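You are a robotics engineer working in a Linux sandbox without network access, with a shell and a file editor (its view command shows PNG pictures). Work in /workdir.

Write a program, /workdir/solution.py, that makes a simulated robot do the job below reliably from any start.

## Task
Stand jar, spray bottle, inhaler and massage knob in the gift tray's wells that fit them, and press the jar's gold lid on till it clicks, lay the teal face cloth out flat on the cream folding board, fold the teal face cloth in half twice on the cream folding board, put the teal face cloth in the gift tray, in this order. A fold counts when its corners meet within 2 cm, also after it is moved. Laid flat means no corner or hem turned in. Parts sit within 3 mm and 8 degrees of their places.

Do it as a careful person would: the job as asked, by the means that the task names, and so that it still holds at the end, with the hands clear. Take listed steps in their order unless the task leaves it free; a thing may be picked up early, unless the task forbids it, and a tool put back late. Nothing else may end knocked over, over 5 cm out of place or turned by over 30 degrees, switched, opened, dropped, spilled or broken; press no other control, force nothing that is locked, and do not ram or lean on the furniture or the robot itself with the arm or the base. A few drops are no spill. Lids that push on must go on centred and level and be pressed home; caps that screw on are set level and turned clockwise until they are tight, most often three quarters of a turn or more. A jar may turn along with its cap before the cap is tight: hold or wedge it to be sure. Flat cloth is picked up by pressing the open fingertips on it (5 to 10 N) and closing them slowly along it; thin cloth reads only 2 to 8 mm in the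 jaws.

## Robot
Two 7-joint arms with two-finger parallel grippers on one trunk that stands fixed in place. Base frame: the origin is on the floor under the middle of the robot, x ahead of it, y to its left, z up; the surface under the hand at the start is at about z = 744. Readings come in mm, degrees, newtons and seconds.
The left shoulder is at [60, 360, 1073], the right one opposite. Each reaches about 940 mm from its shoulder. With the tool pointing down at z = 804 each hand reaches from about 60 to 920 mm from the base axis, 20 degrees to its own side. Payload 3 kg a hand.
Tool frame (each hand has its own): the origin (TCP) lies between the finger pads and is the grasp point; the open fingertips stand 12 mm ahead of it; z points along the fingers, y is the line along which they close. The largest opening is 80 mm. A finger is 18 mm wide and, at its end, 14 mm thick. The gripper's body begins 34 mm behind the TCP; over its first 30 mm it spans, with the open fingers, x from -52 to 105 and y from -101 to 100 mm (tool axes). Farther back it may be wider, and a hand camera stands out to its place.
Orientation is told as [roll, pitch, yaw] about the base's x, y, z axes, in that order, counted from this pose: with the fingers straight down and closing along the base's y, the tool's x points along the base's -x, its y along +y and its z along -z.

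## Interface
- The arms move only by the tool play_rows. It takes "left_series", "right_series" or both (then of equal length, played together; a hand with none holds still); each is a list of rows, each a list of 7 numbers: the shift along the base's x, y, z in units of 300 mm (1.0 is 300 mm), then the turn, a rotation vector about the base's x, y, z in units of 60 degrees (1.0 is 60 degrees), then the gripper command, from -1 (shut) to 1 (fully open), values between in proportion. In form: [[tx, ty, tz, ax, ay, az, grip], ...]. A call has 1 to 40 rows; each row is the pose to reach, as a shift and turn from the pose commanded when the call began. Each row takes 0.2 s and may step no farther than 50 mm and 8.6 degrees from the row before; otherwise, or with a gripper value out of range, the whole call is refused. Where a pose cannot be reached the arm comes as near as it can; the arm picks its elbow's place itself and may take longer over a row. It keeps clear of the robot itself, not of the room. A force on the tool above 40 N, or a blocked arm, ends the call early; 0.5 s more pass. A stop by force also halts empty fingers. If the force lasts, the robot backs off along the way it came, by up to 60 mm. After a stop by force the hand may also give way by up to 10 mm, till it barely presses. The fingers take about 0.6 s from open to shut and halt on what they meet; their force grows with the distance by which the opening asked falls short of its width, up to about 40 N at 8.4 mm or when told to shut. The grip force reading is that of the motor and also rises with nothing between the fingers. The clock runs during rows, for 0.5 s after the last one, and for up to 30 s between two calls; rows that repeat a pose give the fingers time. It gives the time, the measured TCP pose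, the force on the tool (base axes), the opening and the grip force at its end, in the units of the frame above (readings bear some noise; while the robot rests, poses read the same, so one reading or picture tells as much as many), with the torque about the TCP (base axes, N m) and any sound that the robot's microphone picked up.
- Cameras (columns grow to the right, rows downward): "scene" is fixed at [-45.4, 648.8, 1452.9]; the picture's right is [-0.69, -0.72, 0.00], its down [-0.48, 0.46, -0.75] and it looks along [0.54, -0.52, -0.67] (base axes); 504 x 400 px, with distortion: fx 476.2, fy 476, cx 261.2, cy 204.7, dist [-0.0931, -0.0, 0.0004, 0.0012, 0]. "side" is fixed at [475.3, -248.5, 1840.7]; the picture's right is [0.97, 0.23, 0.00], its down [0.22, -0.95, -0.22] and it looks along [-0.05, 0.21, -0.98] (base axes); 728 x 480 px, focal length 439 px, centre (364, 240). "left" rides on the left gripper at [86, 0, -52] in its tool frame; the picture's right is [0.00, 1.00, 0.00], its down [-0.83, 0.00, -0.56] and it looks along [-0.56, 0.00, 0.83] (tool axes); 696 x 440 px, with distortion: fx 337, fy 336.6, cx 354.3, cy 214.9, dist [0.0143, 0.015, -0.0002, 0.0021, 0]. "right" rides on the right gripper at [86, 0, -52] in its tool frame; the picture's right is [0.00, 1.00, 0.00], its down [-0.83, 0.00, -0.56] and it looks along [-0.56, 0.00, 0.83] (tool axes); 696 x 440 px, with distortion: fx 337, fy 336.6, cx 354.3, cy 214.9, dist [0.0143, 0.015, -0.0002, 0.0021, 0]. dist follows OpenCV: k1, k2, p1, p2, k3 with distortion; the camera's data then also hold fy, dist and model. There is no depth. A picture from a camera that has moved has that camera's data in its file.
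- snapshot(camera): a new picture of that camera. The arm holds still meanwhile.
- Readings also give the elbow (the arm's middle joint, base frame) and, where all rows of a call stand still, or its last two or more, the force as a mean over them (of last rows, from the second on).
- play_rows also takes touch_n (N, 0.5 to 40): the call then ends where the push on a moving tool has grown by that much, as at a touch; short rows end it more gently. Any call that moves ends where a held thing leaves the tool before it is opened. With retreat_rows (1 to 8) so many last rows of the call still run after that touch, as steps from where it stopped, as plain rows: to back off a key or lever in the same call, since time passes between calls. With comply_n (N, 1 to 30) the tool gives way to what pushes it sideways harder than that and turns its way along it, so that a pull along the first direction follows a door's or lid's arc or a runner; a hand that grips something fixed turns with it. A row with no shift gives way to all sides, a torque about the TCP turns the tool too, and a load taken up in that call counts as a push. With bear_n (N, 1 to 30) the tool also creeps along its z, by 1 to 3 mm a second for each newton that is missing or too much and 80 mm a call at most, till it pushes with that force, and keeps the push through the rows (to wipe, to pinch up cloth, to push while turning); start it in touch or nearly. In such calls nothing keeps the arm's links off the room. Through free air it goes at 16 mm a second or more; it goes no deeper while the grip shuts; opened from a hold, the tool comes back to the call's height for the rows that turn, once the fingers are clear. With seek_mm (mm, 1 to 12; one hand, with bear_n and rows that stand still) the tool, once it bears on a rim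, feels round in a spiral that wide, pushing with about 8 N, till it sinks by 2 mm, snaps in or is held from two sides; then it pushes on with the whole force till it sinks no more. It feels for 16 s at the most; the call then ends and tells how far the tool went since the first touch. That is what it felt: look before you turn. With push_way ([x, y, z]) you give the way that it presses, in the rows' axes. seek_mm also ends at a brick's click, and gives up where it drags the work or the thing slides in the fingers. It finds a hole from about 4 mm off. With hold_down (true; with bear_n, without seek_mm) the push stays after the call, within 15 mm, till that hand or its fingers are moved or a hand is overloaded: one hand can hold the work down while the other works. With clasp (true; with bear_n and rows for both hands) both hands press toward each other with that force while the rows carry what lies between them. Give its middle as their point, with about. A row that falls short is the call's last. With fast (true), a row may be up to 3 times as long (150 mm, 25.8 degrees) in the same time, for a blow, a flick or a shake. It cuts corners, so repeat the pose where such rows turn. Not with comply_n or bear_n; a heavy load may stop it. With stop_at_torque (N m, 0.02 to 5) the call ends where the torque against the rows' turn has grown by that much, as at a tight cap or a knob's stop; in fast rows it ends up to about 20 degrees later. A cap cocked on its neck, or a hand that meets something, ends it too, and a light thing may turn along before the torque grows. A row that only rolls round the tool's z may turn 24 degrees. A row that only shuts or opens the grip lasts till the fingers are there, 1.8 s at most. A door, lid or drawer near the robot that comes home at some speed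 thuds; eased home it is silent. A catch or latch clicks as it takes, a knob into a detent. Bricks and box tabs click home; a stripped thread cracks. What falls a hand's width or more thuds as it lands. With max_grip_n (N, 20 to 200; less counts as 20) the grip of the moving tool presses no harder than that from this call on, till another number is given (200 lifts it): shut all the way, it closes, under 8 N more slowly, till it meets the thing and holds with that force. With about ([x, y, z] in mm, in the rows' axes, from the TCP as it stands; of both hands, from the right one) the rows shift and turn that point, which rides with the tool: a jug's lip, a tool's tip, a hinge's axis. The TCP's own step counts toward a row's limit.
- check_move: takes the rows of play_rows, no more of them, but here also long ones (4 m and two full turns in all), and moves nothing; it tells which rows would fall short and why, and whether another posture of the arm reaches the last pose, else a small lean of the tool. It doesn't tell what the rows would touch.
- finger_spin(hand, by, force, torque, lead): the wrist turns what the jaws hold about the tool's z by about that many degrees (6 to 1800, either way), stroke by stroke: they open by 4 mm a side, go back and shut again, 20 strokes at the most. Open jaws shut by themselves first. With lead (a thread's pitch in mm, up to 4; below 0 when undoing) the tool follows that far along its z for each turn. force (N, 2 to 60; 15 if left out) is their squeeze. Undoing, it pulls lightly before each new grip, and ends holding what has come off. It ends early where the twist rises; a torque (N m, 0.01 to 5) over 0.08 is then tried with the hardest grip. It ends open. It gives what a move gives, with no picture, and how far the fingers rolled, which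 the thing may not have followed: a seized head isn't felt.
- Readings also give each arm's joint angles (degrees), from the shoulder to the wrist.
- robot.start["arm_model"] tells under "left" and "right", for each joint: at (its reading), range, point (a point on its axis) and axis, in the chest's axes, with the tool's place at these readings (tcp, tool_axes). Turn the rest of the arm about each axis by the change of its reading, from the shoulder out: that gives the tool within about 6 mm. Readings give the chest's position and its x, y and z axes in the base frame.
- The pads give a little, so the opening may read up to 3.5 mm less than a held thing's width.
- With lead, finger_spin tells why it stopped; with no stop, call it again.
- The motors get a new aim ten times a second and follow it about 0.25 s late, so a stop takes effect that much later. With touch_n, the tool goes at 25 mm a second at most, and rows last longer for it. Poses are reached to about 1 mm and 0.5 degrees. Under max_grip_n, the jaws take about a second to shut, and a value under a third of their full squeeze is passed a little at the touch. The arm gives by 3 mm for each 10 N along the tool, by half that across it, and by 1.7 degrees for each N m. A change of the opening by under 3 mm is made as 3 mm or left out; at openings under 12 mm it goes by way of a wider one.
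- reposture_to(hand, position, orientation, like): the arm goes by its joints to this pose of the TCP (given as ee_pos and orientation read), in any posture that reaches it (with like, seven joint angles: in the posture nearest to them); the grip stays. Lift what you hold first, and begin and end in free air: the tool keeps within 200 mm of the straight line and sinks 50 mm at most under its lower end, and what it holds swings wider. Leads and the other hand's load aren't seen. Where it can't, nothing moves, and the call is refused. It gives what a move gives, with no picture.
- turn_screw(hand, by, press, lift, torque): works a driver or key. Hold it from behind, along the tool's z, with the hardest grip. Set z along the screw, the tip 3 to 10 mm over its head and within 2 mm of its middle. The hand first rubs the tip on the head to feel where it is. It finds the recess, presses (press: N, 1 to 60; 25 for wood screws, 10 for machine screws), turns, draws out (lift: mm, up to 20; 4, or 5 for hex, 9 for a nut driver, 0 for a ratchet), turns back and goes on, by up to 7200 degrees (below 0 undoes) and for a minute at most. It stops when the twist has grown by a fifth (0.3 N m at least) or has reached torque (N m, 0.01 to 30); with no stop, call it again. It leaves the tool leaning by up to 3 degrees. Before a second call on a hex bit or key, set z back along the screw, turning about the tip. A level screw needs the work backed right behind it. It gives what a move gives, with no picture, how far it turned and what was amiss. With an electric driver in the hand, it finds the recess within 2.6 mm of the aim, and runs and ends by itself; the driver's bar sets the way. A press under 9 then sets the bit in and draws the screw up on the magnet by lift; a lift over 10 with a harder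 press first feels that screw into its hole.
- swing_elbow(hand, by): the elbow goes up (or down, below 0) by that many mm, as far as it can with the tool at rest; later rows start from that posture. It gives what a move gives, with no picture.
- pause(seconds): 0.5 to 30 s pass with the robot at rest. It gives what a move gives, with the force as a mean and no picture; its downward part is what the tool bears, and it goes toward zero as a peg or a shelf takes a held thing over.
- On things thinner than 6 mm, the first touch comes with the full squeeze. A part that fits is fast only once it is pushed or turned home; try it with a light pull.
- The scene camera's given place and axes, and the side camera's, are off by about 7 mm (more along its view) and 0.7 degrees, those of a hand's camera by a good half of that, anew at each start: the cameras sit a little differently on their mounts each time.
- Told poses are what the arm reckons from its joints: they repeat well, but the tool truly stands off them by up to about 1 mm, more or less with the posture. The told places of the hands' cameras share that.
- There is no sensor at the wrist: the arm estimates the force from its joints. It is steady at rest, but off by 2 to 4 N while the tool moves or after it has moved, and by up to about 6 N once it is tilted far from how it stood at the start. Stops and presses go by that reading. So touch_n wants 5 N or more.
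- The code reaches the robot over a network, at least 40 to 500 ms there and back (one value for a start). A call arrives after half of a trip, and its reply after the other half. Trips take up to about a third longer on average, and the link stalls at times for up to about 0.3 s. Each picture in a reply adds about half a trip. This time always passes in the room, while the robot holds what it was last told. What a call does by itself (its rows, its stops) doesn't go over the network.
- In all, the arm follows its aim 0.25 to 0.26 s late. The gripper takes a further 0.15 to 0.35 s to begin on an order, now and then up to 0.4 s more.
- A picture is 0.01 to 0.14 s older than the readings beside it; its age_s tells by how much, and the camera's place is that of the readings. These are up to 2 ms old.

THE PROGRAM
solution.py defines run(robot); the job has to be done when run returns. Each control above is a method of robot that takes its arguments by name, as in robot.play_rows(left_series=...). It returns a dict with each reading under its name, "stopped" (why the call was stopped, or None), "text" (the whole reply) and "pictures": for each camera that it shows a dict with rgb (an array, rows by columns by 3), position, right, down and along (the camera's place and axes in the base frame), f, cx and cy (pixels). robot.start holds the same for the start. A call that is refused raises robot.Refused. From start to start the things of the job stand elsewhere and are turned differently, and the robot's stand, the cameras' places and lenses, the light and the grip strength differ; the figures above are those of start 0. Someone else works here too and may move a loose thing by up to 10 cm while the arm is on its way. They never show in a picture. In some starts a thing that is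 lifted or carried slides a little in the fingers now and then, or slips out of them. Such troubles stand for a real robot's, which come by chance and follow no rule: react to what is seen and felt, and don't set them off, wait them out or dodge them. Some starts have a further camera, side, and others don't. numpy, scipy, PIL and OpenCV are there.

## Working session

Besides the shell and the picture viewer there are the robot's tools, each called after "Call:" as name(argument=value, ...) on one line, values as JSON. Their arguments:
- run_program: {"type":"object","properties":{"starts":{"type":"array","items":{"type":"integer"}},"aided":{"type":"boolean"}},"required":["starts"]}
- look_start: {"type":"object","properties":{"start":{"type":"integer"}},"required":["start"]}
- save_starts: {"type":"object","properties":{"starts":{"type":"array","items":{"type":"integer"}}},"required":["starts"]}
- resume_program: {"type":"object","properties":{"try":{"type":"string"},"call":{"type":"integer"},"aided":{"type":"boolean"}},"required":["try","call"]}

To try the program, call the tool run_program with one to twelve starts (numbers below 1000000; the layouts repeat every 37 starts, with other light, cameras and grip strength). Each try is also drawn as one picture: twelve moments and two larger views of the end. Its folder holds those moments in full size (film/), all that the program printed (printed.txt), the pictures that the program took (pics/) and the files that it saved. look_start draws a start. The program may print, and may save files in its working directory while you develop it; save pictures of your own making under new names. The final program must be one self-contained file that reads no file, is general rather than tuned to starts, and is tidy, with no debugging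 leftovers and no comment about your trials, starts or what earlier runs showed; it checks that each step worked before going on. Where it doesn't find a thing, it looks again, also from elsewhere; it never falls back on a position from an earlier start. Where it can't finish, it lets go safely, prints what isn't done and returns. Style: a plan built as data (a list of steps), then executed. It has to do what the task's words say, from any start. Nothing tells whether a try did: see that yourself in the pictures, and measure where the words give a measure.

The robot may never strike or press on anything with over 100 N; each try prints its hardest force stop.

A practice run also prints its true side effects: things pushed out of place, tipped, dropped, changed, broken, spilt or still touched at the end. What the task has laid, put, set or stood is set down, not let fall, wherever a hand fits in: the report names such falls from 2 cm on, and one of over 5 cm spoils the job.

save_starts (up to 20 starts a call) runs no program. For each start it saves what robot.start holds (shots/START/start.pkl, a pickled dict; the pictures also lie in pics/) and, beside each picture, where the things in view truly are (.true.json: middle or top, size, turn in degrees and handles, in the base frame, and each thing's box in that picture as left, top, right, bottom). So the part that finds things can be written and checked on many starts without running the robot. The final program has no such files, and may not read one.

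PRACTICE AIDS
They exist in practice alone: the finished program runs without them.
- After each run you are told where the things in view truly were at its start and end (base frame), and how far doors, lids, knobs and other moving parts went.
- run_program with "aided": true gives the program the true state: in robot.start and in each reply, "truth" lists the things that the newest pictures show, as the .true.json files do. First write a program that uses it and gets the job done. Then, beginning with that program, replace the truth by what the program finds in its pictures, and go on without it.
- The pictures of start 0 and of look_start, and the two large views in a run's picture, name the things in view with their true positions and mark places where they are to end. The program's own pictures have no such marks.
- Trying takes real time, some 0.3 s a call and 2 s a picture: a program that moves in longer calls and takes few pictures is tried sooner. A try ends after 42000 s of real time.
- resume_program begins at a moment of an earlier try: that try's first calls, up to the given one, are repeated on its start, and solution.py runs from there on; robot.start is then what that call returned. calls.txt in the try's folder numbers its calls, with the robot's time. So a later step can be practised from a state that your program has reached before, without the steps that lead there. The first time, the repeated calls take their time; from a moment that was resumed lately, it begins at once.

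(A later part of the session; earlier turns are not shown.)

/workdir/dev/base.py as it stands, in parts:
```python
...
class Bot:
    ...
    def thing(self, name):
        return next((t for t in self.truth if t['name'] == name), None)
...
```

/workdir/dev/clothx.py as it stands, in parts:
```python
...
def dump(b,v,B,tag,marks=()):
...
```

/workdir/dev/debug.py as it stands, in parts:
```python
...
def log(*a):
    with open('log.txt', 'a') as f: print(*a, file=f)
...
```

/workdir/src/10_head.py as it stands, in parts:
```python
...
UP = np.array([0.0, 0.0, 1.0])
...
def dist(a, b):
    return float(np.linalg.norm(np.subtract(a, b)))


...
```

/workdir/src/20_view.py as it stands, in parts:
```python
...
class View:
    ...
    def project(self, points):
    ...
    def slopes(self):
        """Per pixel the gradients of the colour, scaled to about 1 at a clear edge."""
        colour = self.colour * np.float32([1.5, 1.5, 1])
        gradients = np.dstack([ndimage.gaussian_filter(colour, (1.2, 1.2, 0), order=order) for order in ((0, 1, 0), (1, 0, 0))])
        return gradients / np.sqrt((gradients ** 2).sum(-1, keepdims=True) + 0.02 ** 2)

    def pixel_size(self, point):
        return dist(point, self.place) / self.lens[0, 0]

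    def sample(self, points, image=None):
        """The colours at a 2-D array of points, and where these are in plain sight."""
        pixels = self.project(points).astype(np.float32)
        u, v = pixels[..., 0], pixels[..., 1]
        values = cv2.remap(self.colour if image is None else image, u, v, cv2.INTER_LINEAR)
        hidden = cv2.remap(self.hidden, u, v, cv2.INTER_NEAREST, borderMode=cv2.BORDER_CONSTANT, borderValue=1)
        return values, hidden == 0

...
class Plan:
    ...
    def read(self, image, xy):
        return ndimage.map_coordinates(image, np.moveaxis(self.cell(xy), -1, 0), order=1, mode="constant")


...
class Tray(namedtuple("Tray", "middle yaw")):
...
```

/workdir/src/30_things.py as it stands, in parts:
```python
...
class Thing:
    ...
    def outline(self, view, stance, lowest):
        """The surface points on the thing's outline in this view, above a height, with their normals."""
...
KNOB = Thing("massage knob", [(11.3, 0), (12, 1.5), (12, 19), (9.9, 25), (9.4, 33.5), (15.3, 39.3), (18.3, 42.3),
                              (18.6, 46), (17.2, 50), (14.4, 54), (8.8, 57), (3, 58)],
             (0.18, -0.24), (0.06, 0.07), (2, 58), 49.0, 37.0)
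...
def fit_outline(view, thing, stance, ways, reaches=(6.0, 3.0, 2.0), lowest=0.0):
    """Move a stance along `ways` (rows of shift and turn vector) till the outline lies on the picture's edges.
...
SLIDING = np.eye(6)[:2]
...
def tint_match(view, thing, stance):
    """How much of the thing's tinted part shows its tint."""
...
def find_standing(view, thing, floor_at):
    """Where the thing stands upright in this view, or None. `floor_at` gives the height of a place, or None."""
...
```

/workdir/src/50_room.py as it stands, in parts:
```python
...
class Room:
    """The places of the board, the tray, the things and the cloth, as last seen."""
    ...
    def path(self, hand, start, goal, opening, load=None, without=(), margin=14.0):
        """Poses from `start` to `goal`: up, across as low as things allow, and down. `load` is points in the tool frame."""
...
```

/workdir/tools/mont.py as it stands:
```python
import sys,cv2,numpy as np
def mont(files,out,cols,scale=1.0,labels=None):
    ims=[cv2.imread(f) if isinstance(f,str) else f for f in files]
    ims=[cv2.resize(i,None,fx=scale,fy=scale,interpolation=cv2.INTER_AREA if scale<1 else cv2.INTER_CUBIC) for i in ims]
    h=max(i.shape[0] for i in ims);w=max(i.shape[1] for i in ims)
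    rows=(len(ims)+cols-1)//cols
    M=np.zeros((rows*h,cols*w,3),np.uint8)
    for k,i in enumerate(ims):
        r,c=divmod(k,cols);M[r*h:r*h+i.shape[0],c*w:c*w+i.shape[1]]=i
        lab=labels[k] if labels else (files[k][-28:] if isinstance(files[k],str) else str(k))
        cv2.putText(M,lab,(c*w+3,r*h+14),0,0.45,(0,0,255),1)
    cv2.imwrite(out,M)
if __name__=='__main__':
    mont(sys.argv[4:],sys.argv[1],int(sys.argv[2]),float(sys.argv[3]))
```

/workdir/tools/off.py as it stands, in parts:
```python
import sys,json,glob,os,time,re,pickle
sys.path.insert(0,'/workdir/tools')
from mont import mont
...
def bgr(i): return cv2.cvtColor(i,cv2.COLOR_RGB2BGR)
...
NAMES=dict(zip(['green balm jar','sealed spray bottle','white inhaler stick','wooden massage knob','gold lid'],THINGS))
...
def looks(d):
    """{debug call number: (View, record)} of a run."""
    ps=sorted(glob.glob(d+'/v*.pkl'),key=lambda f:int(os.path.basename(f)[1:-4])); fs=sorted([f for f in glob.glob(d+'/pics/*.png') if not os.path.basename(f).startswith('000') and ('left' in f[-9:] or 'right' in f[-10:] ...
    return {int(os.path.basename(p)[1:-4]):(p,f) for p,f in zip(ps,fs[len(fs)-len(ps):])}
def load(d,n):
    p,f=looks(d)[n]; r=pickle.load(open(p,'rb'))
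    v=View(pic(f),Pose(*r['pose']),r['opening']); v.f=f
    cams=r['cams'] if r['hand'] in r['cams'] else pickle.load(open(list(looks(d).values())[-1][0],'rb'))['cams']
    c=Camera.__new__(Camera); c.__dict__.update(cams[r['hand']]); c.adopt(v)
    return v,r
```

```bash
cd /workdir; awk '/^> pack spray/{p=1} /^> pack massage/{p=0} p' runs/023_start24/log.txt | sed -E 's/ J\[[^]]*\]//; s/ \+[0-9]+s//; s/\(\[\[.*//' | cut -c1-170 | head -130; python3 - <<'E'
import pickle,glob,os
for f in sorted(glob.glob(f'/workdir/runs/023_start24/v*.pkl'))[8:42]:
    r=pickle.load(open(f,'rb')); print(os.path.basename(f),r['clock'],[(t['centre'],t.get('tilt')) for t in r['truth'] if any(k in t['name'] for k in ('jar','bottle','inhaler'))])
E
```

```text
> pack spray bottle
> next_transfer spray bottle
< next_transfer (spray bottle, None, G(0,left,0,30))
> take spray bottle G(0,left,0,30)
#44 [77.8] 19  L [643.8, 671.7, 859.3] [0.1, 0.4, 30.0] w36.1 g0.0 F[-0.2, -1.6, 0.7] 
#45 look left 
#46 [79.6] 2  L [644.3, 671.9, 835.2] [0.0, -0.2, 30.0] w36.1 g0.0 F[-0.2, -1.6, 1.5] 
#47 [82.1] 3 {'touch_n': 9} L [643.5, 671.8, 792.3] [0.0, -0.1, 30.0] w36.1 g0.0 F[-0.3, -0.7, 1.1] 
#48 [83.7] 1  L [644.1, 671.6, 793.7] [0.0, -0.2, 30.0] w19.2 g29.4 F[-1.2, -0.6, 4.2] 
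#49 look left 
< take True
> put_in_well
> carry [711.7 -71.1 744. ] 70 ()
#50 [89.4] 26  L [700.1, 55.4, 856.0] [0.1, 0.1, -36.4] w0.0 g22.9 F[-0.1, -0.9, 0.6] stopped in row 22 (left hand): the held thing left the tool; the commanded pose is n
#51 [90.8] 1  L [699.9, 55.6, 855.8] [0.0, 0.0, -36.4] w32.0 g0.1 F[-1.4, -0.4, 0.9] 
#52 [92.2] 3  L [699.6, 55.6, 923.7] [0.0, 0.0, -36.4] w32.0 g0.0 F[-0.3, -0.8, 0.5] 
> search_thing spray bottle
> search function [  78.1 -170. ] spray bottle
#53 [93.2] 1  L [699.6, 55.8, 935.5] [0.0, 0.0, -36.4] w32.0 g0.1 F[0.0, -1.1, -0.4] 
#54 [95.9] 9  L [693.3, 55.5, 971.5] [0.0, 11.9, -0.2] w79.8 g0.1 F[-0.4, -2.7, -0.3] 
#55 look left 
< search True
< search_thing None
< carry None
< put_in_well False
> next_transfer spray bottle
< next_transfer (spray bottle, [491.8 105.9 744. ], G(123,left,22,-6.398327439385412))
> take spray bottle G(123,left,22,-6.398327439385412)
#56 [99.2] 8  L [605.5, 126.6, 818.8] [-0.2, -21.8, -5.8] w35.9 g0.0 F[-0.9, 1.1, 0.6] 
#57 look left 
#58 [101.0] 2  L [600.3, 127.8, 793.8] [0.0, -22.2, -8.0] w35.9 g0.0 F[-0.9, 0.6, 0.6] 
#59 [103.1] 2 {'touch_n': 9} L [601.5, 127.3, 761.1] [0.3, -21.7, -8.2] w35.9 g0.0 F[0.3, -1.9, 2.0] 
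#60 [104.6] 1  L [601.6, 127.5, 760.8] [0.3, -21.7, -8.1] w18.7 g29.9 F[-0.2, -1.0, 2.6] 
#61 look left 
< take True
> set_down [491.8 105.9 744. ]
> carry [491.8 105.9 744. ] 25
#62 [109.2] 16  L [491.6, 103.9, 821.0] [0.1, 68.3, -30.0] w18.7 g30.7 F[-0.6, -0.5, -0.2] 
#63 look left 
inhand spray bottle 3.5
< carry View
#64 [110.7] 1  L [493.7, 104.0, 802.9] [0.1, 68.1, -30.0] w18.7 g30.3 F[-0.1, -0.6, 0.3] 
#65 [112.0] 1 {'touch_n': 6} L [493.8, 104.9, 800.7] [0.1, 68.2, -30.0] w18.7 g29.9 F[0.0, -0.9, 0.7] stopped in row 1 (left hand): the force on the tool changed by as mu
#66 [113.2] 1  L [493.8, 104.9, 800.7] [0.1, 68.2, -30.0] w31.7 g0.0 F[0.1, -1.0, 0.7] 
#67 [114.7] 3  L [493.5, 104.7, 868.5] [0.0, 68.1, -30.0] w31.7 g0.0 F[-0.3, -0.6, -0.6] 
< set_down None
> next_transfer spray bottle
< next_transfer (spray bottle, None, G(0,right,0,50))
> take spray bottle G(0,right,0,50)
#68 [116.0] 1  L [493.7, 104.7, 883.1] [0.1, 68.1, -30.0] w31.7 g0.0 F[0.3, -0.3, 0.1] 
#69 [119.6] 14  L [329.6, 560.4, 1099.7] [-0.3, 0.1, 0.2] w79.8 g0.1 F[0.1, -0.9, 1.6] 
#70 [124.1] 18  R [491.7, 105.9, 863.7] [0.0, 0.0, 50.0] w35.9 g0.0 F[1.8, -0.7, 1.3] 
#71 look right 
#72 [125.9] 2  R [497.7, 104.5, 838.9] [-0.1, 0.0, 49.9] w35.9 g0.1 F[0.7, -0.9, 2.4] 
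#73 [128.5] 3 {'touch_n': 9} R [496.9, 105.0, 797.1] [-0.1, 0.0, 49.9] w35.9 g0.1 F[0.8, -0.6, 2.1] 
#74 [130.1] 1  R [496.9, 104.9, 796.8] [-0.1, 0.0, 49.9] w20.0 g30.1 F[0.8, -0.6, 2.0] 
#75 look right 
< take True
> put_in_well
> carry [711.7 -71.1 744. ] 70 ()
#76 [133.9] 11  R [713.0, -71.6, 865.6] [0.3, -0.1, 60.1] w20.0 g30.3 F[0.7, -0.1, 0.7] 
#77 look right 
inhand spray bottle -0.5
< carry View
> note_tray View spray bottle
< note_tray True
> feel_in [711.1 -68.7 760.2] 16.20
#78 [136.1] 3  R [712.2, -67.5, 818.9] [-0.1, 0.2, 60.1] w20.0 g29.7 F[1.3, 0.7, 1.1] 
#79 [138.2] 2 {'touch_n': 6} R [710.8, -68.4, 796.7] [0.2, -0.1, 60.1] w20.0 g30.5 F[0.5, -0.9, 2.5] stopped in row 2 (right hand): the force on the tool changed by as mu
depth [-1.1  0.2 -0.1]
< feel_in True
#80 [139.6] 1  R [710.8, -68.4, 796.7] [0.2, -0.1, 60.1] w32.0 g0.0 F[0.5, -0.8, 2.2] 
#81 [141.0] 3  R [710.8, -69.0, 864.2] [0.2, -0.1, 60.1] w32.0 g0.1 F[0.9, -0.4, -1.0] 
> accept right spray bottle
#82 look right 
home spray bottle [-0.3  1.2  0. ] 0.99 0.92
#83 [142.6] 1  R [711.0, -68.8, 873.6] [0.2, -0.1, 60.1] w32.0 g0.0 F[1.7, -0.6, 0.5] 
#84 [145.8] 12  R [717.6, -68.3, 925.8] [-0.4, 12.0, 0.0] w80.1 g0.2 F[0.3, -1.0, -1.0] 
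#85 look right 
home spray bottle [ 0.4 -0.4  0. ] 1.0 0.79
< accept True
< put_in_well True
< pack True
> pack inhaler
> next_transfer inhaler
< next_transfer (inhaler, None, G(5,left,10,30))
> take inhaler G(5,left,10,30)
#86 [150.7] 17  R [329.2, -479.7, 1100.1] [0.1, 0.1, 0.1] w80.1 g0.0 F[2.2, -0.3, 0.0] 
#87 [154.1] 13  L [728.0, 672.1, 848.9] [0.2, -10.0, 30.0] w32.5 g0.0 F[-0.5, -0.1, 2.6] 
#88 look left 
#89 [155.9] 2  L [728.0, 672.2, 824.2] [-0.3, -10.0, 30.0] w32.5 g0.0 F[-0.9, -0.6, 0.9] 
#90 [158.0] 2 {'touch_n': 9} L [727.9, 671.8, 792.4] [0.2, -10.1, 29.9] w32.5 g0.1 F[-1.0, 0.0, 1.0] 
#91 [159.4] 1  L [728.0, 671.7, 792.4] [0.2, -10.1, 29.9] w15.6 g29.7 F[-1.0, -0.1, 1.1] 
#92 look left 
< take True
> put_in_well
> carry [ 711.9 -113.7  744. ] 70 ()
#93 [164.7] 30  L [715.7, 108.9, 847.4] [0.0, -10.0, -41.6] w0.0 g23.2 F[0.3, -1.5, -0.4] stopped in row 20 (left hand): the held thing left the tool; the commanded pose 
#94 [166.1] 1  L [715.7, 108.5, 847.2] [0.0, -9.9, -41.6] w29.1 g0.0 F[0.7, -1.3, 1.3] 
#95 [167.5] 3  L [715.4, 108.3, 904.0] [-0.1, -9.9, -41.6] w29.1 g0.0 F[-0.6, -0.7, 0.7] 
> search_thing inhaler
> search function [  94.  -117.3] inhaler
#96 [168.6] 1  L [715.3, 108.1, 917.4] [-0.1, -9.9, -41.6] w29.1 g0.0 F[-0.8, -0.3, -0.4] 
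#97 [171.4] 10  L [709.5, 109.2, 971.9] [0.1, 11.7, 0.1] w80.1 g0.1 F[-0.7, -0.8, 0.7] 
#98 look left 
#99 [173.2] 2  L [704.8, 116.1, 970.5] [0.1, 12.1, 0.1] w80.1 g0.1 F[-0.9, -0.9, 0.0] 
#100 look left 
#101 [175.7] 6  L [565.3, 116.1, 959.9] [-0.4, 21.9, 0.0] w80.1 g0.0 F[-0.6, -1.0, 0.4] 
#102 look left 
< search True
< search_thing None
< carry None
< put_in_well False
> next_transfer inhaler
< next_transfer (inhaler, None, G(5,left,10,-20))
> take inhaler G(5,left,10,-20)
#103 [178.7] 7  L [717.6, 169.5, 852.8] [0.1, -9.7, -20.1] w33.0 g0.1 F[-1.2, -0.7, 1.2] 
#104 look left 
#105 [180.7] 2  L [717.5, 169.0, 827.9] [0.4, -10.1, -20.1] w33.0 g0.1 F[-1.9, -1.3, 0.7] 
#106 [182.8] 2 {'touch_n': 9} L [717.9, 169.1, 796.2] [-0.3, -9.9, -20.0] w33.0 g0.2 F[-1.1, 0.0, 0.6] 
#107 [184.4] 1  L [718.1, 169.2, 796.4] [-0.3, -9.9, -20.0] w15.3 g30.7 F[-1.0, 0.0, 0.7] 
#108 look left 
< take True
> put_in_well
> carry [ 711.9 -113.7  744. ] 70 ()
#109 [188.6] 14  L [712.6, -113.3, 866.6] [0.0, -10.2, -69.9] w15.3 g29.9 F[-1.1, -0.1, 1.8] 
#110 look left 
inhand inhaler 0.5
< carry View
> note_tray View inhaler
v021.pkl 38.8 [([727.0, 522.0, 759.0], 0), ([642.0, 671.0, 779.0], 0), ([726.0, 672.0, 773.0], 0), ([479.0, -539.0, 781.0], 0)]
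v027.pkl 47.8 [([725.0, 513.0, 759.0], 0), ([642.0, 671.0, 779.0], 0), ([726.0, 672.0, 773.0], 0), ([479.0, -539.0, 781.0], 0)]
v029.pkl 51.2 [([725.0, 513.0, 759.0], 0), ([642.0, 671.0, 779.0], 0), ([726.0, 672.0, 773.0], 0), ([479.0, -539.0, 781.0], 0)]
v033.pkl 56.6 [([725.0, 513.0, 759.0], 0), ([642.0, 671.0, 779.0], 0), ([726.0, 672.0, 773.0], 0), ([479.0, -539.0, 781.0], 0)]
v035.pkl 62.3 [([709.0, -15.0, 833.0], 0), ([642.0, 671.0, 779.0], 0), ([726.0, 672.0, 773.0], 0), ([479.0, -539.0, 781.0], 0)]
v040.pkl 69.0 [([710.0, -18.0, 763.0], 0), ([642.0, 671.0, 779.0], 0), ([726.0, 672.0, 773.0], 0), ([479.0, -539.0, 781.0], 0)]
v043.pkl 72.5 [([710.0, -18.0, 763.0], 0), ([642.0, 671.0, 779.0], 0), ([726.0, 672.0, 773.0], 0), ([479.0, -539.0, 781.0], 0)]
v045.pkl 77.8 [([710.0, -18.0, 763.0], 0), ([642.0, 671.0, 779.0], 0), ([726.0, 672.0, 773.0], 0), ([479.0, -539.0, 781.0], 0), ([335.0, 836.0, 771.0], 0), ([335.0, 894.0, 771.0], 0)]
v049.pkl 83.7 [([710.0, -18.0, 763.0], 0), ([643.0, 671.0, 779.0], 0), ([726.0, 672.0, 773.0], 0), ([335.0, 836.0, 771.0], 0), ([479.0, -539.0, 781.0], 0), ([335.0, 894.0, 771.0], 0)]
v055.pkl 95.9 [([710.0, -18.0, 763.0], 0), ([617.0, 126.0, 758.0], 99), ([726.0, 672.0, 773.0], 0), ([479.0, -539.0, 781.0], 0)]
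v057.pkl 99.2 [([710.0, -18.0, 763.0], 0), ([617.0, 126.0, 758.0], 99), ([726.0, 672.0, 773.0], 0), ([479.0, -539.0, 781.0], 0)]
v061.pkl 104.6 [([710.0, -18.0, 763.0], 0), ([617.0, 126.0, 758.0], 99), ([726.0, 672.0, 773.0], 0), ([479.0, -539.0, 781.0], 0)]
v063.pkl 109.2 [([710.0, -18.0, 763.0], 0), ([490.0, 106.0, 805.0], 9), ([726.0, 672.0, 773.0], 0), ([479.0, -539.0, 781.0], 0)]
v071.pkl 124.1 [([710.0, -18.0, 763.0], 0), ([497.0, 103.0, 783.0], 0), ([726.0, 672.0, 773.0], 0), ([335.0, 836.0, 771.0], 0), ([275.0, 836.0, 771.0], 0), ([215.0, 836.0, 771.0], 0)]
v075.pkl 130.1 [([710.0, -18.0, 763.0], 0), ([496.0, 104.0, 783.0], 0), ([726.0, 672.0, 773.0], 0), ([335.0, 836.0, 771.0], 0), ([275.0, 836.0, 771.0], 0), ([215.0, 836.0, 771.0], 0)]
v077.pkl 133.9 [([710.0, -18.0, 763.0], 0), ([712.0, -73.0, 852.0], 0), ([726.0, 672.0, 773.0], 0), ([335.0, 836.0, 771.0], 0), ([275.0, 836.0, 771.0], 0), ([215.0, 836.0, 771.0], 0)]
v082.pkl 141.0 [([710.0, -18.0, 763.0], 0), ([710.0, -70.0, 783.0], 0), ([726.0, 672.0, 773.0], 0), ([335.0, 836.0, 771.0], 0), ([275.0, 836.0, 771.0], 0), ([215.0, 836.0, 771.0], 0)]
v085.pkl 145.8 [([710.0, -18.0, 763.0], 0), ([710.0, -70.0, 783.0], 0), ([726.0, 672.0, 773.0], 0), ([335.0, 836.0, 771.0], 0), ([275.0, 836.0, 771.0], 0), ([215.0, 836.0, 771.0], 0)]
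v088.pkl 154.1 [([710.0, -18.0, 763.0], 0), ([710.0, -70.0, 783.0], 0), ([726.0, 672.0, 773.0], 0), ([479.0, -539.0, 781.0], 0), ([335.0, 836.0, 771.0], 0)]
v092.pkl 159.4 [([710.0, -18.0, 763.0], 0), ([710.0, -70.0, 783.0], 0), ([726.0, 671.0, 773.0], 1), ([479.0, -539.0, 781.0], 0), ([335.0, 836.0, 771.0], 0)]
v098.pkl 171.4 [([710.0, -18.0, 763.0], 0), ([710.0, -70.0, 783.0], 0), ([716.0, 170.0, 777.0], 0), ([479.0, -539.0, 781.0], 0)]
v100.pkl 173.2 [([710.0, -18.0, 763.0], 0), ([710.0, -70.0, 783.0], 0), ([716.0, 170.0, 777.0], 0), ([479.0, -539.0, 781.0], 0)]
v102.pkl 175.7 [([710.0, -18.0, 763.0], 0), ([710.0, -70.0, 783.0], 0), ([716.0, 170.0, 777.0], 0), ([479.0, -539.0, 781.0], 0)]
v104.pkl 178.7 [([710.0, -18.0, 763.0], 0), ([710.0, -70.0, 783.0], 0), ([716.0, 170.0, 777.0], 0), ([479.0, -539.0, 781.0], 0)]
v108.pkl 184.4 [([710.0, -18.0, 763.0], 0), ([710.0, -70.0, 783.0], 0), ([716.0, 169.0, 777.0], 1), ([479.0, -539.0, 781.0], 0)]
v110.pkl 188.6 [([710.0, -18.0, 763.0], 0), ([710.0, -70.0, 783.0], 0), ([711.0, -112.0, 847.0], 1), ([479.0, -539.0, 781.0], 0)]
v115.pkl 195.4 [([710.0, -17.0, 763.0], 0), ([710.0, -70.0, 783.0], 0), ([712.0, -115.0, 777.0], 0), ([479.0, -539.0, 781.0], 0)]
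v118.pkl 200.4 [([710.0, -17.0, 763.0], 0), ([710.0, -70.0, 783.0], 0), ([712.0, -115.0, 777.0], 0), ([479.0, -539.0, 781.0], 0)]
v121.pkl 210.7 [([710.0, -17.0, 763.0], 0), ([710.0, -70.0, 783.0], 0), ([712.0, -115.0, 777.0], 0), ([335.0, 836.0, 771.0], 0), ([275.0, 836.0, 771.0], 0), ([215.0, 836.0, 771.0], 0)]
v125.pkl 220.5 [([710.0, -17.0, 763.0], 0), ([710.0, -70.0, 783.0], 0), ([712.0, -115.0, 777.0], 0), ([479.0, -539.0, 781.0], 0)]
v127.pkl 225.0 [([710.0, -17.0, 763.0], 0), ([710.0, -70.0, 783.0], 0), ([712.0, -115.0, 777.0], 0), ([479.0, -539.0, 781.0], 0)]
v131.pkl 230.2 [([710.0, -17.0, 763.0], 0), ([710.0, -70.0, 783.0], 0), ([712.0, -115.0, 777.0], 0), ([479.0, -539.0, 781.0], 0)]
v133.pkl 236.0 [([710.0, -17.0, 763.0], 0), ([710.0, -70.0, 783.0], 0), ([712.0, -115.0, 777.0], 0), ([479.0, -539.0, 781.0], 0)]
v143.pkl 252.5 [([710.0, -18.0, 763.0], 0), ([711.0, -70.0, 783.0], 0), ([713.0, -115.0, 777.0], 0), ([479.0, -539.0, 781.0], 0)]
```

```bash
cd /workdir; cat tools/ed.py; python3 - <<'E'
import re
for s in (9,24):
    L=open(f'/workdir/runs/023_start{s}/log.txt').read()
    i=L.index('> lay_flat')
    a=[int(x) for x in re.findall(r'\+(\d+)s\]',L[:i])]; b=[int(x) for x in re.findall(r'\+(\d+)s\]',L[i:])]
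    ca=re.findall(r'\[([\d.]+) \+',L[:i])[-1]; cb=re.findall(r'\[([\d.]+) \+',L)[-1]
    print(s,sum(a),ca,sum(b),cb)
E
grep -h -A8 "^> fold_again" runs/023_start*/log.txt | head -0; for s in 2 5 7 9 12 14 16 21 24 28; do awk -v s=$s '/^> fold_again/{p=1} /^> stow/{p=2} /^> lay_flat/{p=0} /^> fold_once/{p=0} p&&/bear_n/{match($0,/ w[0-9.]+ g[0-9.]+/); printf "%s:%s%s |", s,(p==1?"f2":"st"),substr($0,RSTART,RLENGTH); n=1;next} n&&/^#.*\]/{match($0,/ w[0-9.]+/); printf "%s\n",substr($0,RSTART,RLENGTH); n=0}' runs/023_start$s/log.txt; done | paste - - 
```

```text
def sub(f,a,b):
    f='/workdir/'+f; s=open(f).read(); assert s.count(a)>=1,(f,a[:60]); open(f,'w').write(s.replace(a,b,1))
def cut(f,start,end,new):
    f='/workdir/'+f; s=open(f).read(); i=s.index(start); j=s.index(end,i) if end else len(s); open(f,'w').write(s[:i]+new+s[j:])
9 597 225.3 3576 855.3
24 622 257.1 6722 1487.5
2:f2 w8.5 g14.1 | w8.2	2:st w10.1 g32.7 | w9.6
2:f2 w8.6 g29.4 | w8.3	2:st w10.4 g32.3 | w9.3
5:f2 w8.0 g23.3 | w7.3	5:st w11.2 g26.7 | w10.8
7:f2 w8.7 g14.0 | w7.6	7:st w22.1 g3.3 | w11.5
7:f2 w5.6 g4.6 | w3.6	7:f2 w6.2 g34.1 | w6.2
7:st w12.6 g42.1 | w10.9	9:f2 w8.6 g12.7 | w8.6
9:st w11.5 g31.8 | w9.8	9:f2 w7.4 g33.9 | w6.7
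9:st w12.6 g32.4 | w12.2	12:f2 w8.2 g11.4 | w8.2
12:st w13.7 g40.4 | w12.5	14:f2 w2.3 g38.9 | w2.3
14:f2 w8.7 g38.5 | w8.1	14:st w11.5 g38.3 | w10.3
14:f2 w7.1 g38.8 | w6.9	14:st w11.0 g38.7 | w10.1
16:f2 w8.0 g33.7 | w7.0	16:st w10.4 g34.4 | w10.0
16:f2 w7.8 g31.9 | w7.0	16:st w12.0 g38.4 | w11.8
21:f2 w8.7 g28.5 | w8.0	21:st w13.5 g26.9 | w12.2
21:f2 w8.2 g22.7 | w7.8	21:st w11.6 g27.5 | w11.0
24:f2 w8.3 g27.4 | w7.3	24:st w11.7 g29.6 | w11.2
24:f2 w2.3 g29.5 | w2.3	24:f2 w8.3 g12.1 | w7.8
24:st w14.0 g28.1 | w13.5	28:f2 w9.1 g22.8 | w8.4
28:st w12.9 g21.5 | w11.0	28:f2 w8.7 g21.9 | w7.6
28:st w14.4 g21.1 | w14.1	
```

```bash
cd /workdir; cat > scratch/t41.py <<'E'
import sys; sys.path.insert(0,'/workdir/tools')
from off import *
def grain(view):
    s=view.slopes(); gx,gy=s[...,:3],s[...,3:]
    return np.dstack([(gx*gx-gy*gy).sum(-1),2*(gx*gy).sum(-1)])
def edge_match(view,thing,stance,G):
    p,n=thing.outline(view,stance,0)
    if len(p)<20: return 0,0
    px=view.project(p); d=view.project(p+0.5*n)-px; a=2*np.arctan2(d[:,1],d[:,0])
    offs=np.array([-1,0,1])*view.pixel_size(stance.p)
    g,seen=view.sample(p[:,None]+n[:,None]*offs[:,None],G)
    m=(g[...,0]*np.cos(a)[:,None]+g[...,1]*np.sin(a)[:,None]).max(1); seen=seen.all(1)
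    return (m[seen]>0.4).sum()/max(seen.sum(),1), seen.mean()
out=[]
for d in sys.argv[1:]:
    d='/workdir/runs/'+d; L=looks(d)
    txt=open(d+'/log.txt').read(); end=int(re.findall(r'#(\d+) ',txt[:txt.index('> lay_flat')])[-1])
    for n in L:
        if n>end: break
        v,r=load(d,n)
        if r['board'] is None: continue
        room=Room(r['board']); room.tray=r['tray'] and Tray(*r['tray']); G=grain(v)
        T={t['name']:t for t in r['truth']}
        for k,th in NAMES.items():
            s=find_standing(v,th,room.floor_at)
            if s is None: continue
            t=T.get(k); e=dist(s.p+UP*th.height/2,t['centre']) if t else 999
            sh=fit_outline(v,th,s,SLIDING,(2.,))[1]; em,seen=edge_match(v,th,s,G)
            out.append((th.name,e,t and t['tilt'],sh,tint_match(v,th,s),em,seen,d[-8:],n,dist(s.p,v.place)))
pickle.dump(out,open(f'/workdir/scratch/t41_{sys.argv[1]}.pkl','wb'))
E
(timeout 550 python3 scratch/t41.py 023_start24 023_start9 023_start2 023_start3 023_start5 023_start7 &  timeout 550 python3 scratch/t41.py 023_start12 023_start14 023_start16 023_start21 023_start26 023_start28; wait); python3 - <<'E'
import pickle,glob,numpy as np
o=sum([pickle.load(open(f,'rb')) for f in glob.glob('/workdir/scratch/t41_*.pkl')],[])
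for name in sorted({x[0] for x in o}):
    g=np.array([x[3:7] for x in o if x[0]==name and x[1]<6 and x[2]<8])
    print(name,len(g),'pct 1,5,25,50'); print(np.percentile(g,[1,5,25,50],axis=0).round(2).T.tolist())
    for x in o:
        if x[0]==name and not (x[1]<6 and x[2]<8): print('   ',[round(float(a),2) if isinstance(a,(float,np.floating)) else a for a in x[1:]])
E
```

```text
gold lid 120 pct 1,5,25,50
[[0.78, 0.86, 0.98, 1.0], [0.66, 0.81, 0.89, 0.93], [0.79, 0.95, 1.0, 1.0], [0.53, 0.58, 1.0, 1.0]]
    [14.85, 0, 0.9, 0.96, 1.0, 1.0, '_start12', 165, 263.24]
    [15.19, 0, 1.0, 0.99, 1.0, 1.0, '_start14', 104, 274.26]
    [20.66, 0, 0.74, 0.61, 0.53, 0.59, '_start16', 39, 632.3]
    [17.38, 0, 1.0, 0.7, 0.79, 0.56, '_start16', 44, 634.02]
    [16.37, 0, 1.0, 1.0, 1.0, 1.0, '_start16', 99, 284.94]
    [19.32, 0, 0.93, 0.93, 0.32, 0.68, '_start21', 53, 276.85]
    [15.75, 0, 0.83, 0.94, 0.61, 1.0, '_start21', 109, 148.6]
    [16.46, 0, 0.98, 1.0, 1.0, 1.0, '_start21', 112, 282.93]
    [15.95, 0, 0.82, 0.96, 0.61, 1.0, '_start26', 112, 159.38]
    [16.07, 0, 1.0, 1.0, 1.0, 1.0, '_start26', 115, 292.36]
    [19.57, 0, 1.0, 0.88, 0.82, 1.0, '_start28', 72, 401.29]
    [10.67, 0, 0.92, 0.77, 0.95, 0.38, '_start28', 83, 441.42]
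    [17.61, 0, 1.0, 0.88, 0.85, 1.0, '_start28', 106, 403.97]
    [19.45, 0, 0.74, 0.89, 0.51, 1.0, '_start28', 205, 141.78]
    [16.28, 0, 1.0, 0.98, 1.0, 1.0, '_start28', 208, 322.5]
    [15.65, 0, 0.79, 0.98, 0.58, 1.0, '_start24', 143, 167.26]
    [16.48, 0, 1.0, 1.0, 1.0, 1.0, '_start24', 146, 302.15]
    [6.59, 0, 0.98, 0.68, 1.0, 0.6, '3_start9', 8, 392.85]
    [6.63, 0, 0.86, 0.89, 0.85, 0.68, '3_start9', 102, 222.93]
    [15.92, 0, 0.77, 0.89, 0.56, 1.0, '3_start9', 143, 146.11]
    [15.82, 0, 1.0, 1.0, 1.0, 1.0, '3_start9', 146, 291.03]
    [15.08, 0, 1.0, 0.99, 1.0, 1.0, '3_start2', 114, 267.87]
    [19.37, 0, 0.82, 0.73, 0.16, 0.43, '3_start3', 99, 231.22]
    [16.76, 0, 1.0, 0.99, 1.0, 1.0, '3_start3', 145, 323.61]
    [15.69, 0, 0.85, 0.67, 0.23, 1.0, '3_start5', 130, 290.97]
    [7.62, 0, 0.7, 0.9, 0.33, 0.63, '3_start5', 187, 99.46]
    [16.35, 0, 0.86, 0.93, 0.57, 1.0, '3_start5', 199, 145.12]
    [15.9, 0, 1.0, 0.99, 1.0, 1.0, '3_start5', 202, 287.54]
    [16.29, 0, 1.0, 0.99, 1.0, 1.0, '3_start7', 104, 288.17]
inhaler 102 pct 1,5,25,50
[[0.74, 0.83, 0.94, 0.99], [0.71, 0.82, 0.92, 0.98], [0.85, 0.9, 0.94, 0.96], [0.31, 0.38, 0.47, 0.72]]
    [6.07, 0, 0.97, 0.46, 0.81, 1.0, '_start14', 8, 630.35]
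    [49.64, 0, 0.99, 0.82, 0.74, 0.66, '_start28', 72, 570.37]
jar 64 pct 1,5,25,50
[[0.88, 0.91, 0.96, 0.98], [0.48, 0.62, 0.68, 0.69], [0.73, 0.87, 0.93, 1.0], [0.51, 0.6, 0.63, 1.0]]
    [18.81, 0, 0.89, 0.64, 0.86, 1.0, '_start12', 31, 260.3]
    [24.01, 0, 0.74, 0.46, 0.49, 0.88, '_start12', 39, 199.28]
    [22.37, 0, 0.71, 0.66, 0.59, 0.91, '_start12', 44, 199.11]
    [17.82, 0, 0.95, 0.56, 0.9, 1.0, '_start12', 47, 252.28]
    [19.07, 0, 0.87, 0.64, 0.87, 1.0, '_start12', 106, 264.71]
    [22.67, 0, 0.88, 0.6, 0.74, 0.96, '_start12', 118, 365.52]
    [17.13, 0, 0.87, 0.66, 0.82, 1.0, '_start14', 35, 241.71]
    [17.23, 0, 0.77, 0.64, 0.69, 1.0, '_start14', 43, 164.66]
    [17.44, 0, 0.7, 0.63, 0.65, 1.0, '_start14', 48, 162.73]
    [17.68, 0, 0.78, 0.66, 0.8, 1.0, '_start14', 51, 246.18]
    [18.88, 0, 0.77, 0.65, 0.76, 1.0, '_start14', 67, 256.47]
    [20.77, 0, 0.82, 0.64, 0.76, 1.0, '_start14', 83, 271.28]
    [19.09, 0, 0.79, 0.64, 0.75, 1.0, '_start16', 31, 248.63]
    [19.35, 0, 0.78, 0.64, 0.72, 1.0, '_start16', 47, 255.06]
    [39.15, 0, 0.75, 0.52, 0.42, 1.0, '_start16', 55, 180.03]
    [43.7, 0, 0.76, 0.51, 0.3, 1.0, '_start16', 60, 168.57]
    [21.92, 0, 0.8, 0.64, 0.74, 1.0, '_start16', 63, 266.12]
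    [23.75, 0, 0.84, 0.64, 0.77, 1.0, '_start16', 79, 283.87]
    [19.58, 0, 0.8, 0.65, 0.78, 1.0, '_start21', 31, 247.1]
    [31.05, 0, 0.72, 0.55, 0.62, 1.0, '_start21', 39, 156.24]
    [31.32, 0, 0.7, 0.55, 0.56, 1.0, '_start21', 44, 154.75]
    [20.04, 0, 0.88, 0.65, 0.77, 1.0, '_start21', 47, 255.12]
    [33.34, 0, 0.85, 0.55, 0.46, 1.0, '_start21', 55, 197.23]
    [37.36, 0, 0.78, 0.53, 0.45, 0.95, '_start21', 60, 184.64]
    [21.2, 0, 0.88, 0.64, 0.72, 1.0, '_start21', 63, 268.26]
    [21.88, 0, 0.85, 0.65, 0.72, 1.0, '_start21', 79, 268.22]
    [19.22, 0, 0.79, 0.65, 0.75, 1.0, '_start26', 31, 257.11]
    [18.47, 0, 0.76, 0.61, 0.75, 0.74, '_start26', 39, 152.97]
    [18.45, 0, 0.73, 0.61, 0.72, 0.74, '_start26', 44, 150.86]
    [19.71, 0, 0.83, 0.64, 0.69, 1.0, '_start26', 47, 261.35]
    [19.98, 0, 0.84, 0.65, 0.7, 1.0, '_start26', 77, 274.56]
    [25.27, 0, 0.87, 0.63, 0.69, 1.0, '_start26', 94, 309.76]
    [17.36, 0, 0.82, 0.66, 0.84, 1.0, '_start28', 57, 244.15]
    [17.36, 0, 0.89, 0.66, 0.81, 1.0, '_start28', 97, 250.55]
    [18.32, 0, 0.84, 0.65, 0.73, 1.0, '_start28', 131, 262.08]
    [20.19, 0, 0.83, 0.64, 0.77, 1.0, '_start28', 186, 277.29]
    [19.13, 0, 0.84, 0.65, 0.77, 1.0, '_start24', 43, 267.28]
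    [17.68, 0, 0.94, 0.65, 0.9, 1.0, '_start24', 55, 310.11]
    [17.25, 0, 0.83, 0.65, 0.81, 1.0, '_start24', 85, 232.68]
    [18.98, 0, 0.94, 0.65, 0.93, 1.0, '_start24', 98, 320.31]
    [19.29, 0, 0.93, 0.64, 0.91, 1.0, '_start24', 100, 322.98]
    [42.08, 0, 0.83, 0.54, 0.43, 0.9, '_start24', 104, 240.07]
    [20.45, 0, 0.85, 0.64, 0.76, 1.0, '_start24', 118, 282.23]
    [20.47, 0, 0.91, 0.64, 0.81, 1.0, '_start24', 125, 345.22]
    [26.64, 0, 0.71, 0.53, 0.73, 1.0, '3_start9', 28, 123.28]
    [19.69, 0, 0.82, 0.64, 0.77, 1.0, '3_start9', 31, 255.54]
    [19.52, 0, 0.77, 0.68, 0.82, 0.54, '3_start9', 39, 141.34]
    [19.77, 0, 0.8, 0.66, 0.8, 0.56, '3_start9', 44, 139.19]
    [23.54, 0, 0.81, 0.63, 0.66, 1.0, '3_start9', 47, 286.04]
    [19.1, 0, 0.84, 0.65, 0.74, 1.0, '3_start9', 64, 261.72]
    [19.39, 0, 0.82, 0.66, 0.85, 1.0, '3_start2', 31, 259.82]
    [19.08, 0, 0.79, 0.65, 0.85, 0.41, '3_start2', 39, 134.51]
    [21.39, 0, 0.86, 0.64, 0.74, 1.0, '3_start2', 47, 289.49]
    [18.16, 0, 0.81, 0.66, 0.79, 1.0, '3_start2', 77, 249.38]
    [20.4, 0, 0.81, 0.66, 0.79, 1.0, '3_start2', 93, 264.19]
    [22.28, 0, 0.88, 0.63, 0.81, 1.0, '3_start3', 31, 285.08]
    [39.06, 0, 0.89, 0.59, 0.56, 1.0, '3_start3', 47, 274.2]
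    [17.35, 0, 0.9, 0.66, 0.95, 1.0, '3_start3', 61, 242.25]
    [42.26, 0, 0.88, 0.59, 0.55, 1.0, '3_start3', 78, 263.98]
    [18.11, 0, 0.79, 0.66, 0.78, 1.0, '3_start3', 92, 252.19]
    [43.62, 0, 0.75, 0.58, 0.51, 0.87, '3_start3', 109, 259.32]
    [19.57, 0, 0.87, 0.66, 0.76, 1.0, '3_start3', 123, 266.87]
    [17.06, 0, 0.88, 0.65, 0.89, 1.0, '3_start5', 45, 238.33]
    [25.08, 0, 0.76, 0.47, 0.49, 1.0, '3_start5', 68, 192.89]
    [18.02, 0, 0.86, 0.64, 0.83, 1.0, '3_start5', 76, 245.85]
    [19.7, 0, 0.81, 0.64, 0.78, 1.0, '3_start5', 150, 257.23]
    [21.19, 0, 0.88, 0.63, 0.69, 1.0, '3_start5', 181, 275.39]
    [19.27, 0, 0.9, 0.66, 0.88, 1.0, '3_start7', 35, 252.37]
    [25.61, 0, 0.73, 0.44, 0.55, 1.0, '3_start7', 43, 188.85]
    [20.41, 0, 0.73, 0.61, 0.6, 1.0, '3_start7', 48, 203.97]
    [17.26, 0, 0.83, 0.65, 0.85, 1.0, '3_start7', 51, 240.67]
    [18.1, 0, 0.8, 0.64, 0.74, 1.0, '3_start7', 67, 249.84]
    [19.47, 0, 0.86, 0.64, 0.76, 1.0, '3_start7', 83, 265.59]
massage knob 59 pct 1,5,25,50
[[0.85, 0.92, 0.97, 1.0], [0.84, 0.87, 0.95, 0.98], [0.86, 0.91, 0.95, 0.97], [0.53, 0.72, 0.87, 1.0]]
    [7.96, 0, 0.96, 0.75, 0.68, 0.75, '_start12', 11, 467.14]
    [535.42, 0, 0.81, 0.84, 0.18, 0.75, '_start12', 13, 372.45]
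    [13.94, 0, 0.84, 0.71, 0.38, 0.73, '_start14', 11, 461.14]
    [464.5, 0, 0.83, 0.37, 0.54, 0.91, '_start21', 6, 459.81]
    [442.86, 0, 0.77, 0.6, 0.05, 0.74, '_start21', 13, 355.39]
    [507.27, 0, 0.75, 0.79, 0.31, 0.75, '_start21', 39, 160.5]
    [508.16, 0, 0.76, 0.76, 0.32, 0.77, '_start21', 44, 159.25]
    [56.83, 0, 0.67, 0.48, 0.29, 0.55, '_start21', 76, 97.72]
    [657.41, 0, 0.74, 0.74, 0.25, 1.0, '_start26', 13, 393.7]
    [7.95, 0, 0.9, 0.74, 0.63, 0.74, '_start28', 6, 438.91]
    [16.44, 0, 0.9, 0.85, 0.95, 1.0, '_start28', 186, 245.02]
    [463.68, 0, 0.69, 0.54, 0.16, 0.88, '_start24', 13, 368.37]
    [482.08, 0, 0.64, 0.99, 0.32, 0.77, '_start24', 71, 191.43]
    [634.95, 0, 0.83, 0.63, 0.66, 1.0, '3_start9', 6, 414.43]
    [13.32, 81, 0.8, 0.7, 0.53, 1.0, '3_start9', 70, 315.74]
    [14.09, 81, 0.87, 0.66, 0.29, 1.0, '3_start9', 75, 308.31]
    [13.41, 81, 0.76, 0.58, 0.16, 1.0, '3_start9', 80, 310.34]
    [14.45, 81, 0.86, 0.68, 0.46, 1.0, '3_start9', 85, 308.35]
    [14.02, 81, 0.88, 0.62, 0.35, 1.0, '3_start9', 90, 310.34]
    [14.58, 81, 0.81, 0.68, 0.36, 1.0, '3_start9', 95, 308.95]
    [14.09, 81, 0.78, 0.61, 0.36, 1.0, '3_start9', 100, 310.24]
    [13.69, 81, 0.83, 0.59, 0.29, 1.0, '3_start9', 105, 309.68]
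    [13.9, 81, 0.81, 0.61, 0.34, 1.0, '3_start9', 110, 309.69]
    [13.73, 81, 0.88, 0.61, 0.3, 1.0, '3_start9', 115, 309.64]
    [14.63, 81, 0.89, 0.68, 0.43, 1.0, '3_start9', 120, 309.21]
    [13.73, 81, 0.79, 0.59, 0.24, 1.0, '3_start9', 125, 310.19]
    [16.29, 0, 0.92, 0.86, 0.93, 1.0, '3_start2', 93, 235.57]
    [16.38, 0, 0.97, 0.88, 0.97, 1.0, '3_start3', 123, 241.49]
    [23.69, 0, 0.74, 0.77, 0.59, 1.0, '3_start3', 145, 355.32]
    [19.44, 0, 0.91, 0.72, 0.35, 0.85, '3_start5', 11, 558.92]
    [625.9, 0, 0.95, 0.4, 0.47, 1.0, '3_start5', 13, 465.02]
    [25.04, 0, 0.71, 0.65, 0.27, 0.82, '3_start5', 17, 189.16]
    [16.4, 0, 0.89, 0.86, 0.93, 1.0, '3_start5', 181, 238.68]
    [805.56, 0, 1.0, 0.96, 0.99, 1.0, '3_start7', 16, 309.68]
spray bottle 46 pct 1,5,25,50
[[0.81, 0.86, 0.94, 0.97], [0.77, 0.78, 0.81, 0.83], [0.77, 0.83, 0.88, 0.92], [0.41, 0.56, 0.98, 1.0]]
    [17.15, 0, 0.89, 0.64, 0.93, 1.0, '_start12', 47, 245.46]
    [17.9, 0, 0.9, 0.68, 0.85, 1.0, '_start12', 106, 249.81]
    [21.87, 0, 0.91, 0.82, 0.7, 1.0, '_start12', 118, 335.04]
    [16.62, 0, 0.99, 0.7, 0.97, 1.0, '_start12', 165, 266.96]
    [6.14, 0, 0.9, 0.86, 0.74, 0.65, '_start14', 11, 419.34]
    [17.58, 0, 0.85, 0.7, 0.85, 1.0, '_start14', 51, 242.53]
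    [17.96, 0, 0.79, 0.74, 0.85, 1.0, '_start14', 67, 244.91]
    [19.65, 0, 0.81, 0.75, 0.75, 1.0, '_start14', 83, 252.48]
    [17.71, 0, 0.93, 0.72, 0.77, 1.0, '_start14', 104, 276.75]
    [13.58, 0, 0.98, 0.79, 0.61, 1.0, '_start16', 8, 687.71]
    [18.82, 0, 0.8, 0.73, 0.74, 1.0, '_start16', 47, 248.53]
    [19.99, 0, 0.78, 0.74, 0.73, 1.0, '_start16', 63, 252.19]
    [21.35, 0, 0.8, 0.74, 0.72, 1.0, '_start16', 79, 263.21]
    [18.82, 0, 0.86, 0.73, 0.78, 1.0, '_start16', 99, 280.88]
    [17.5, 0, 0.92, 0.76, 0.61, 0.8, '_start21', 8, 496.61]
    [19.75, 0, 0.77, 0.73, 0.74, 1.0, '_start21', 47, 247.3]
    [20.37, 0, 0.82, 0.74, 0.75, 1.0, '_start21', 63, 252.92]
    [19.76, 0, 0.79, 0.75, 0.7, 1.0, '_start21', 79, 252.94]
    [18.81, 0, 0.86, 0.72, 0.77, 1.0, '_start21', 112, 277.13]
    [19.39, 0, 0.78, 0.72, 0.71, 1.0, '_start26', 47, 256.42]
    [19.36, 0, 0.79, 0.72, 0.73, 1.0, '_start26', 77, 261.11]
    [24.67, 0, 0.84, 0.74, 0.72, 1.0, '_start26', 94, 291.55]
    [19.21, 0, 0.85, 0.71, 0.71, 1.0, '_start26', 115, 289.59]
    [6.47, 0, 0.98, 0.63, 0.71, 0.47, '_start28', 15, 527.44]
    [19.24, 0, 0.76, 0.72, 0.46, 0.77, '_start28', 29, 205.32]
    [7.1, 0, 0.89, 0.9, 0.73, 1.0, '_start28', 60, 166.66]
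    [23.51, 0, 0.76, 0.5, 0.41, 0.77, '_start28', 62, 135.58]
    [17.16, 0, 0.87, 0.68, 0.96, 1.0, '_start28', 97, 245.95]
    [17.55, 0, 0.86, 0.73, 0.86, 1.0, '_start28', 131, 249.49]
    [18.83, 0, 0.78, 0.74, 0.74, 1.0, '_start28', 186, 257.52]
    [22.01, 0, 0.81, 0.75, 0.74, 1.0, '_start28', 208, 316.36]
    [17.16, 0, 0.82, 0.66, 0.79, 1.0, '_start24', 85, 227.74]
    [20.87, 0, 0.93, 0.7, 0.76, 1.0, '_start24', 98, 340.86]
    [21.23, 0, 0.9, 0.7, 0.78, 1.0, '_start24', 100, 344.25]
    [19.48, 0, 0.8, 0.73, 0.72, 1.0, '_start24', 118, 270.01]
    [21.89, 0, 0.83, 0.71, 0.73, 1.0, '_start24', 125, 350.63]
    [18.71, 0, 0.86, 0.72, 0.73, 1.0, '_start24', 146, 298.9]
    [23.7, 0, 0.81, 0.71, 0.77, 1.0, '3_start9', 47, 281.96]
    [17.88, 0, 0.84, 0.75, 0.89, 1.0, '3_start9', 64, 249.22]
    [19.11, 0, 0.85, 0.72, 0.75, 1.0, '3_start9', 146, 288.36]
    [23.61, 0, 0.83, 0.71, 0.78, 1.0, '3_start2', 47, 286.03]
    [17.65, 0, 0.81, 0.74, 0.84, 1.0, '3_start2', 77, 237.63]
    [19.09, 0, 0.79, 0.73, 0.76, 1.0, '3_start2', 93, 244.95]
    [18.13, 0, 0.87, 0.71, 0.78, 1.0, '3_start2', 114, 270.62]
    [17.8, 0, 0.84, 0.66, 0.82, 1.0, '3_start3', 61, 239.9]
    [17.6, 0, 0.87, 0.72, 0.89, 1.0, '3_start3', 92, 241.84]
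    [18.59, 0, 0.83, 0.76, 0.78, 1.0, '3_start3', 123, 249.03]
    [23.08, 0, 0.8, 0.72, 0.73, 1.0, '3_start3', 145, 320.93]
    [17.28, 0, 0.9, 0.71, 0.92, 1.0, '3_start5', 76, 239.37]
    [18.37, 0, 0.83, 0.73, 0.81, 1.0, '3_start5', 150, 243.19]
    [19.85, 0, 0.83, 0.74, 0.78, 1.0, '3_start5', 181, 254.27]
    [18.87, 0, 0.88, 0.74, 0.73, 1.0, '3_start5', 202, 281.32]
    [17.32, 0, 0.82, 0.64, 0.83, 1.0, '3_start7', 51, 238.22]
    [17.27, 0, 0.82, 0.65, 0.8, 1.0, '3_start7', 67, 239.36]
    [18.21, 0, 0.85, 0.71, 0.75, 1.0, '3_start7', 83, 247.78]
    [19.76, 0, 0.86, 0.71, 0.81, 1.0, '3_start7', 104, 288.94]
```

```bash
cd /workdir; python3 - <<'E'
import sys; sys.path.insert(0,'/workdir/tools')
from off import *
v,r=load('/workdir/runs/023_start7',16); room=Room(r['board']); room.tray=r['tray'] and Tray(*r['tray'])
s=find_standing(v,KNOB,room.floor_at); print(s.p,r['board'],[t for t in r['truth'] if 'knob' in t['name']])
im=bgr(v.rgb); cv2.circle(im,tuple(v.project(s.p).astype(int).tolist()),25,(0,0,255),1); cv2.imwrite('/workdir/scratch/m.png',im)
E
```

```text
[ 545.05 -248.12  740.  ] [622.41 124.11] [{'name': 'wooden massage knob', 'centre': [668.0, 548.0, 769.0], 'size': [37.0, 37.0, 58.0], 'yaw': 27.0, 'tilt': 0, 'foot_top_z': [740.0, 798.0]}]
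```

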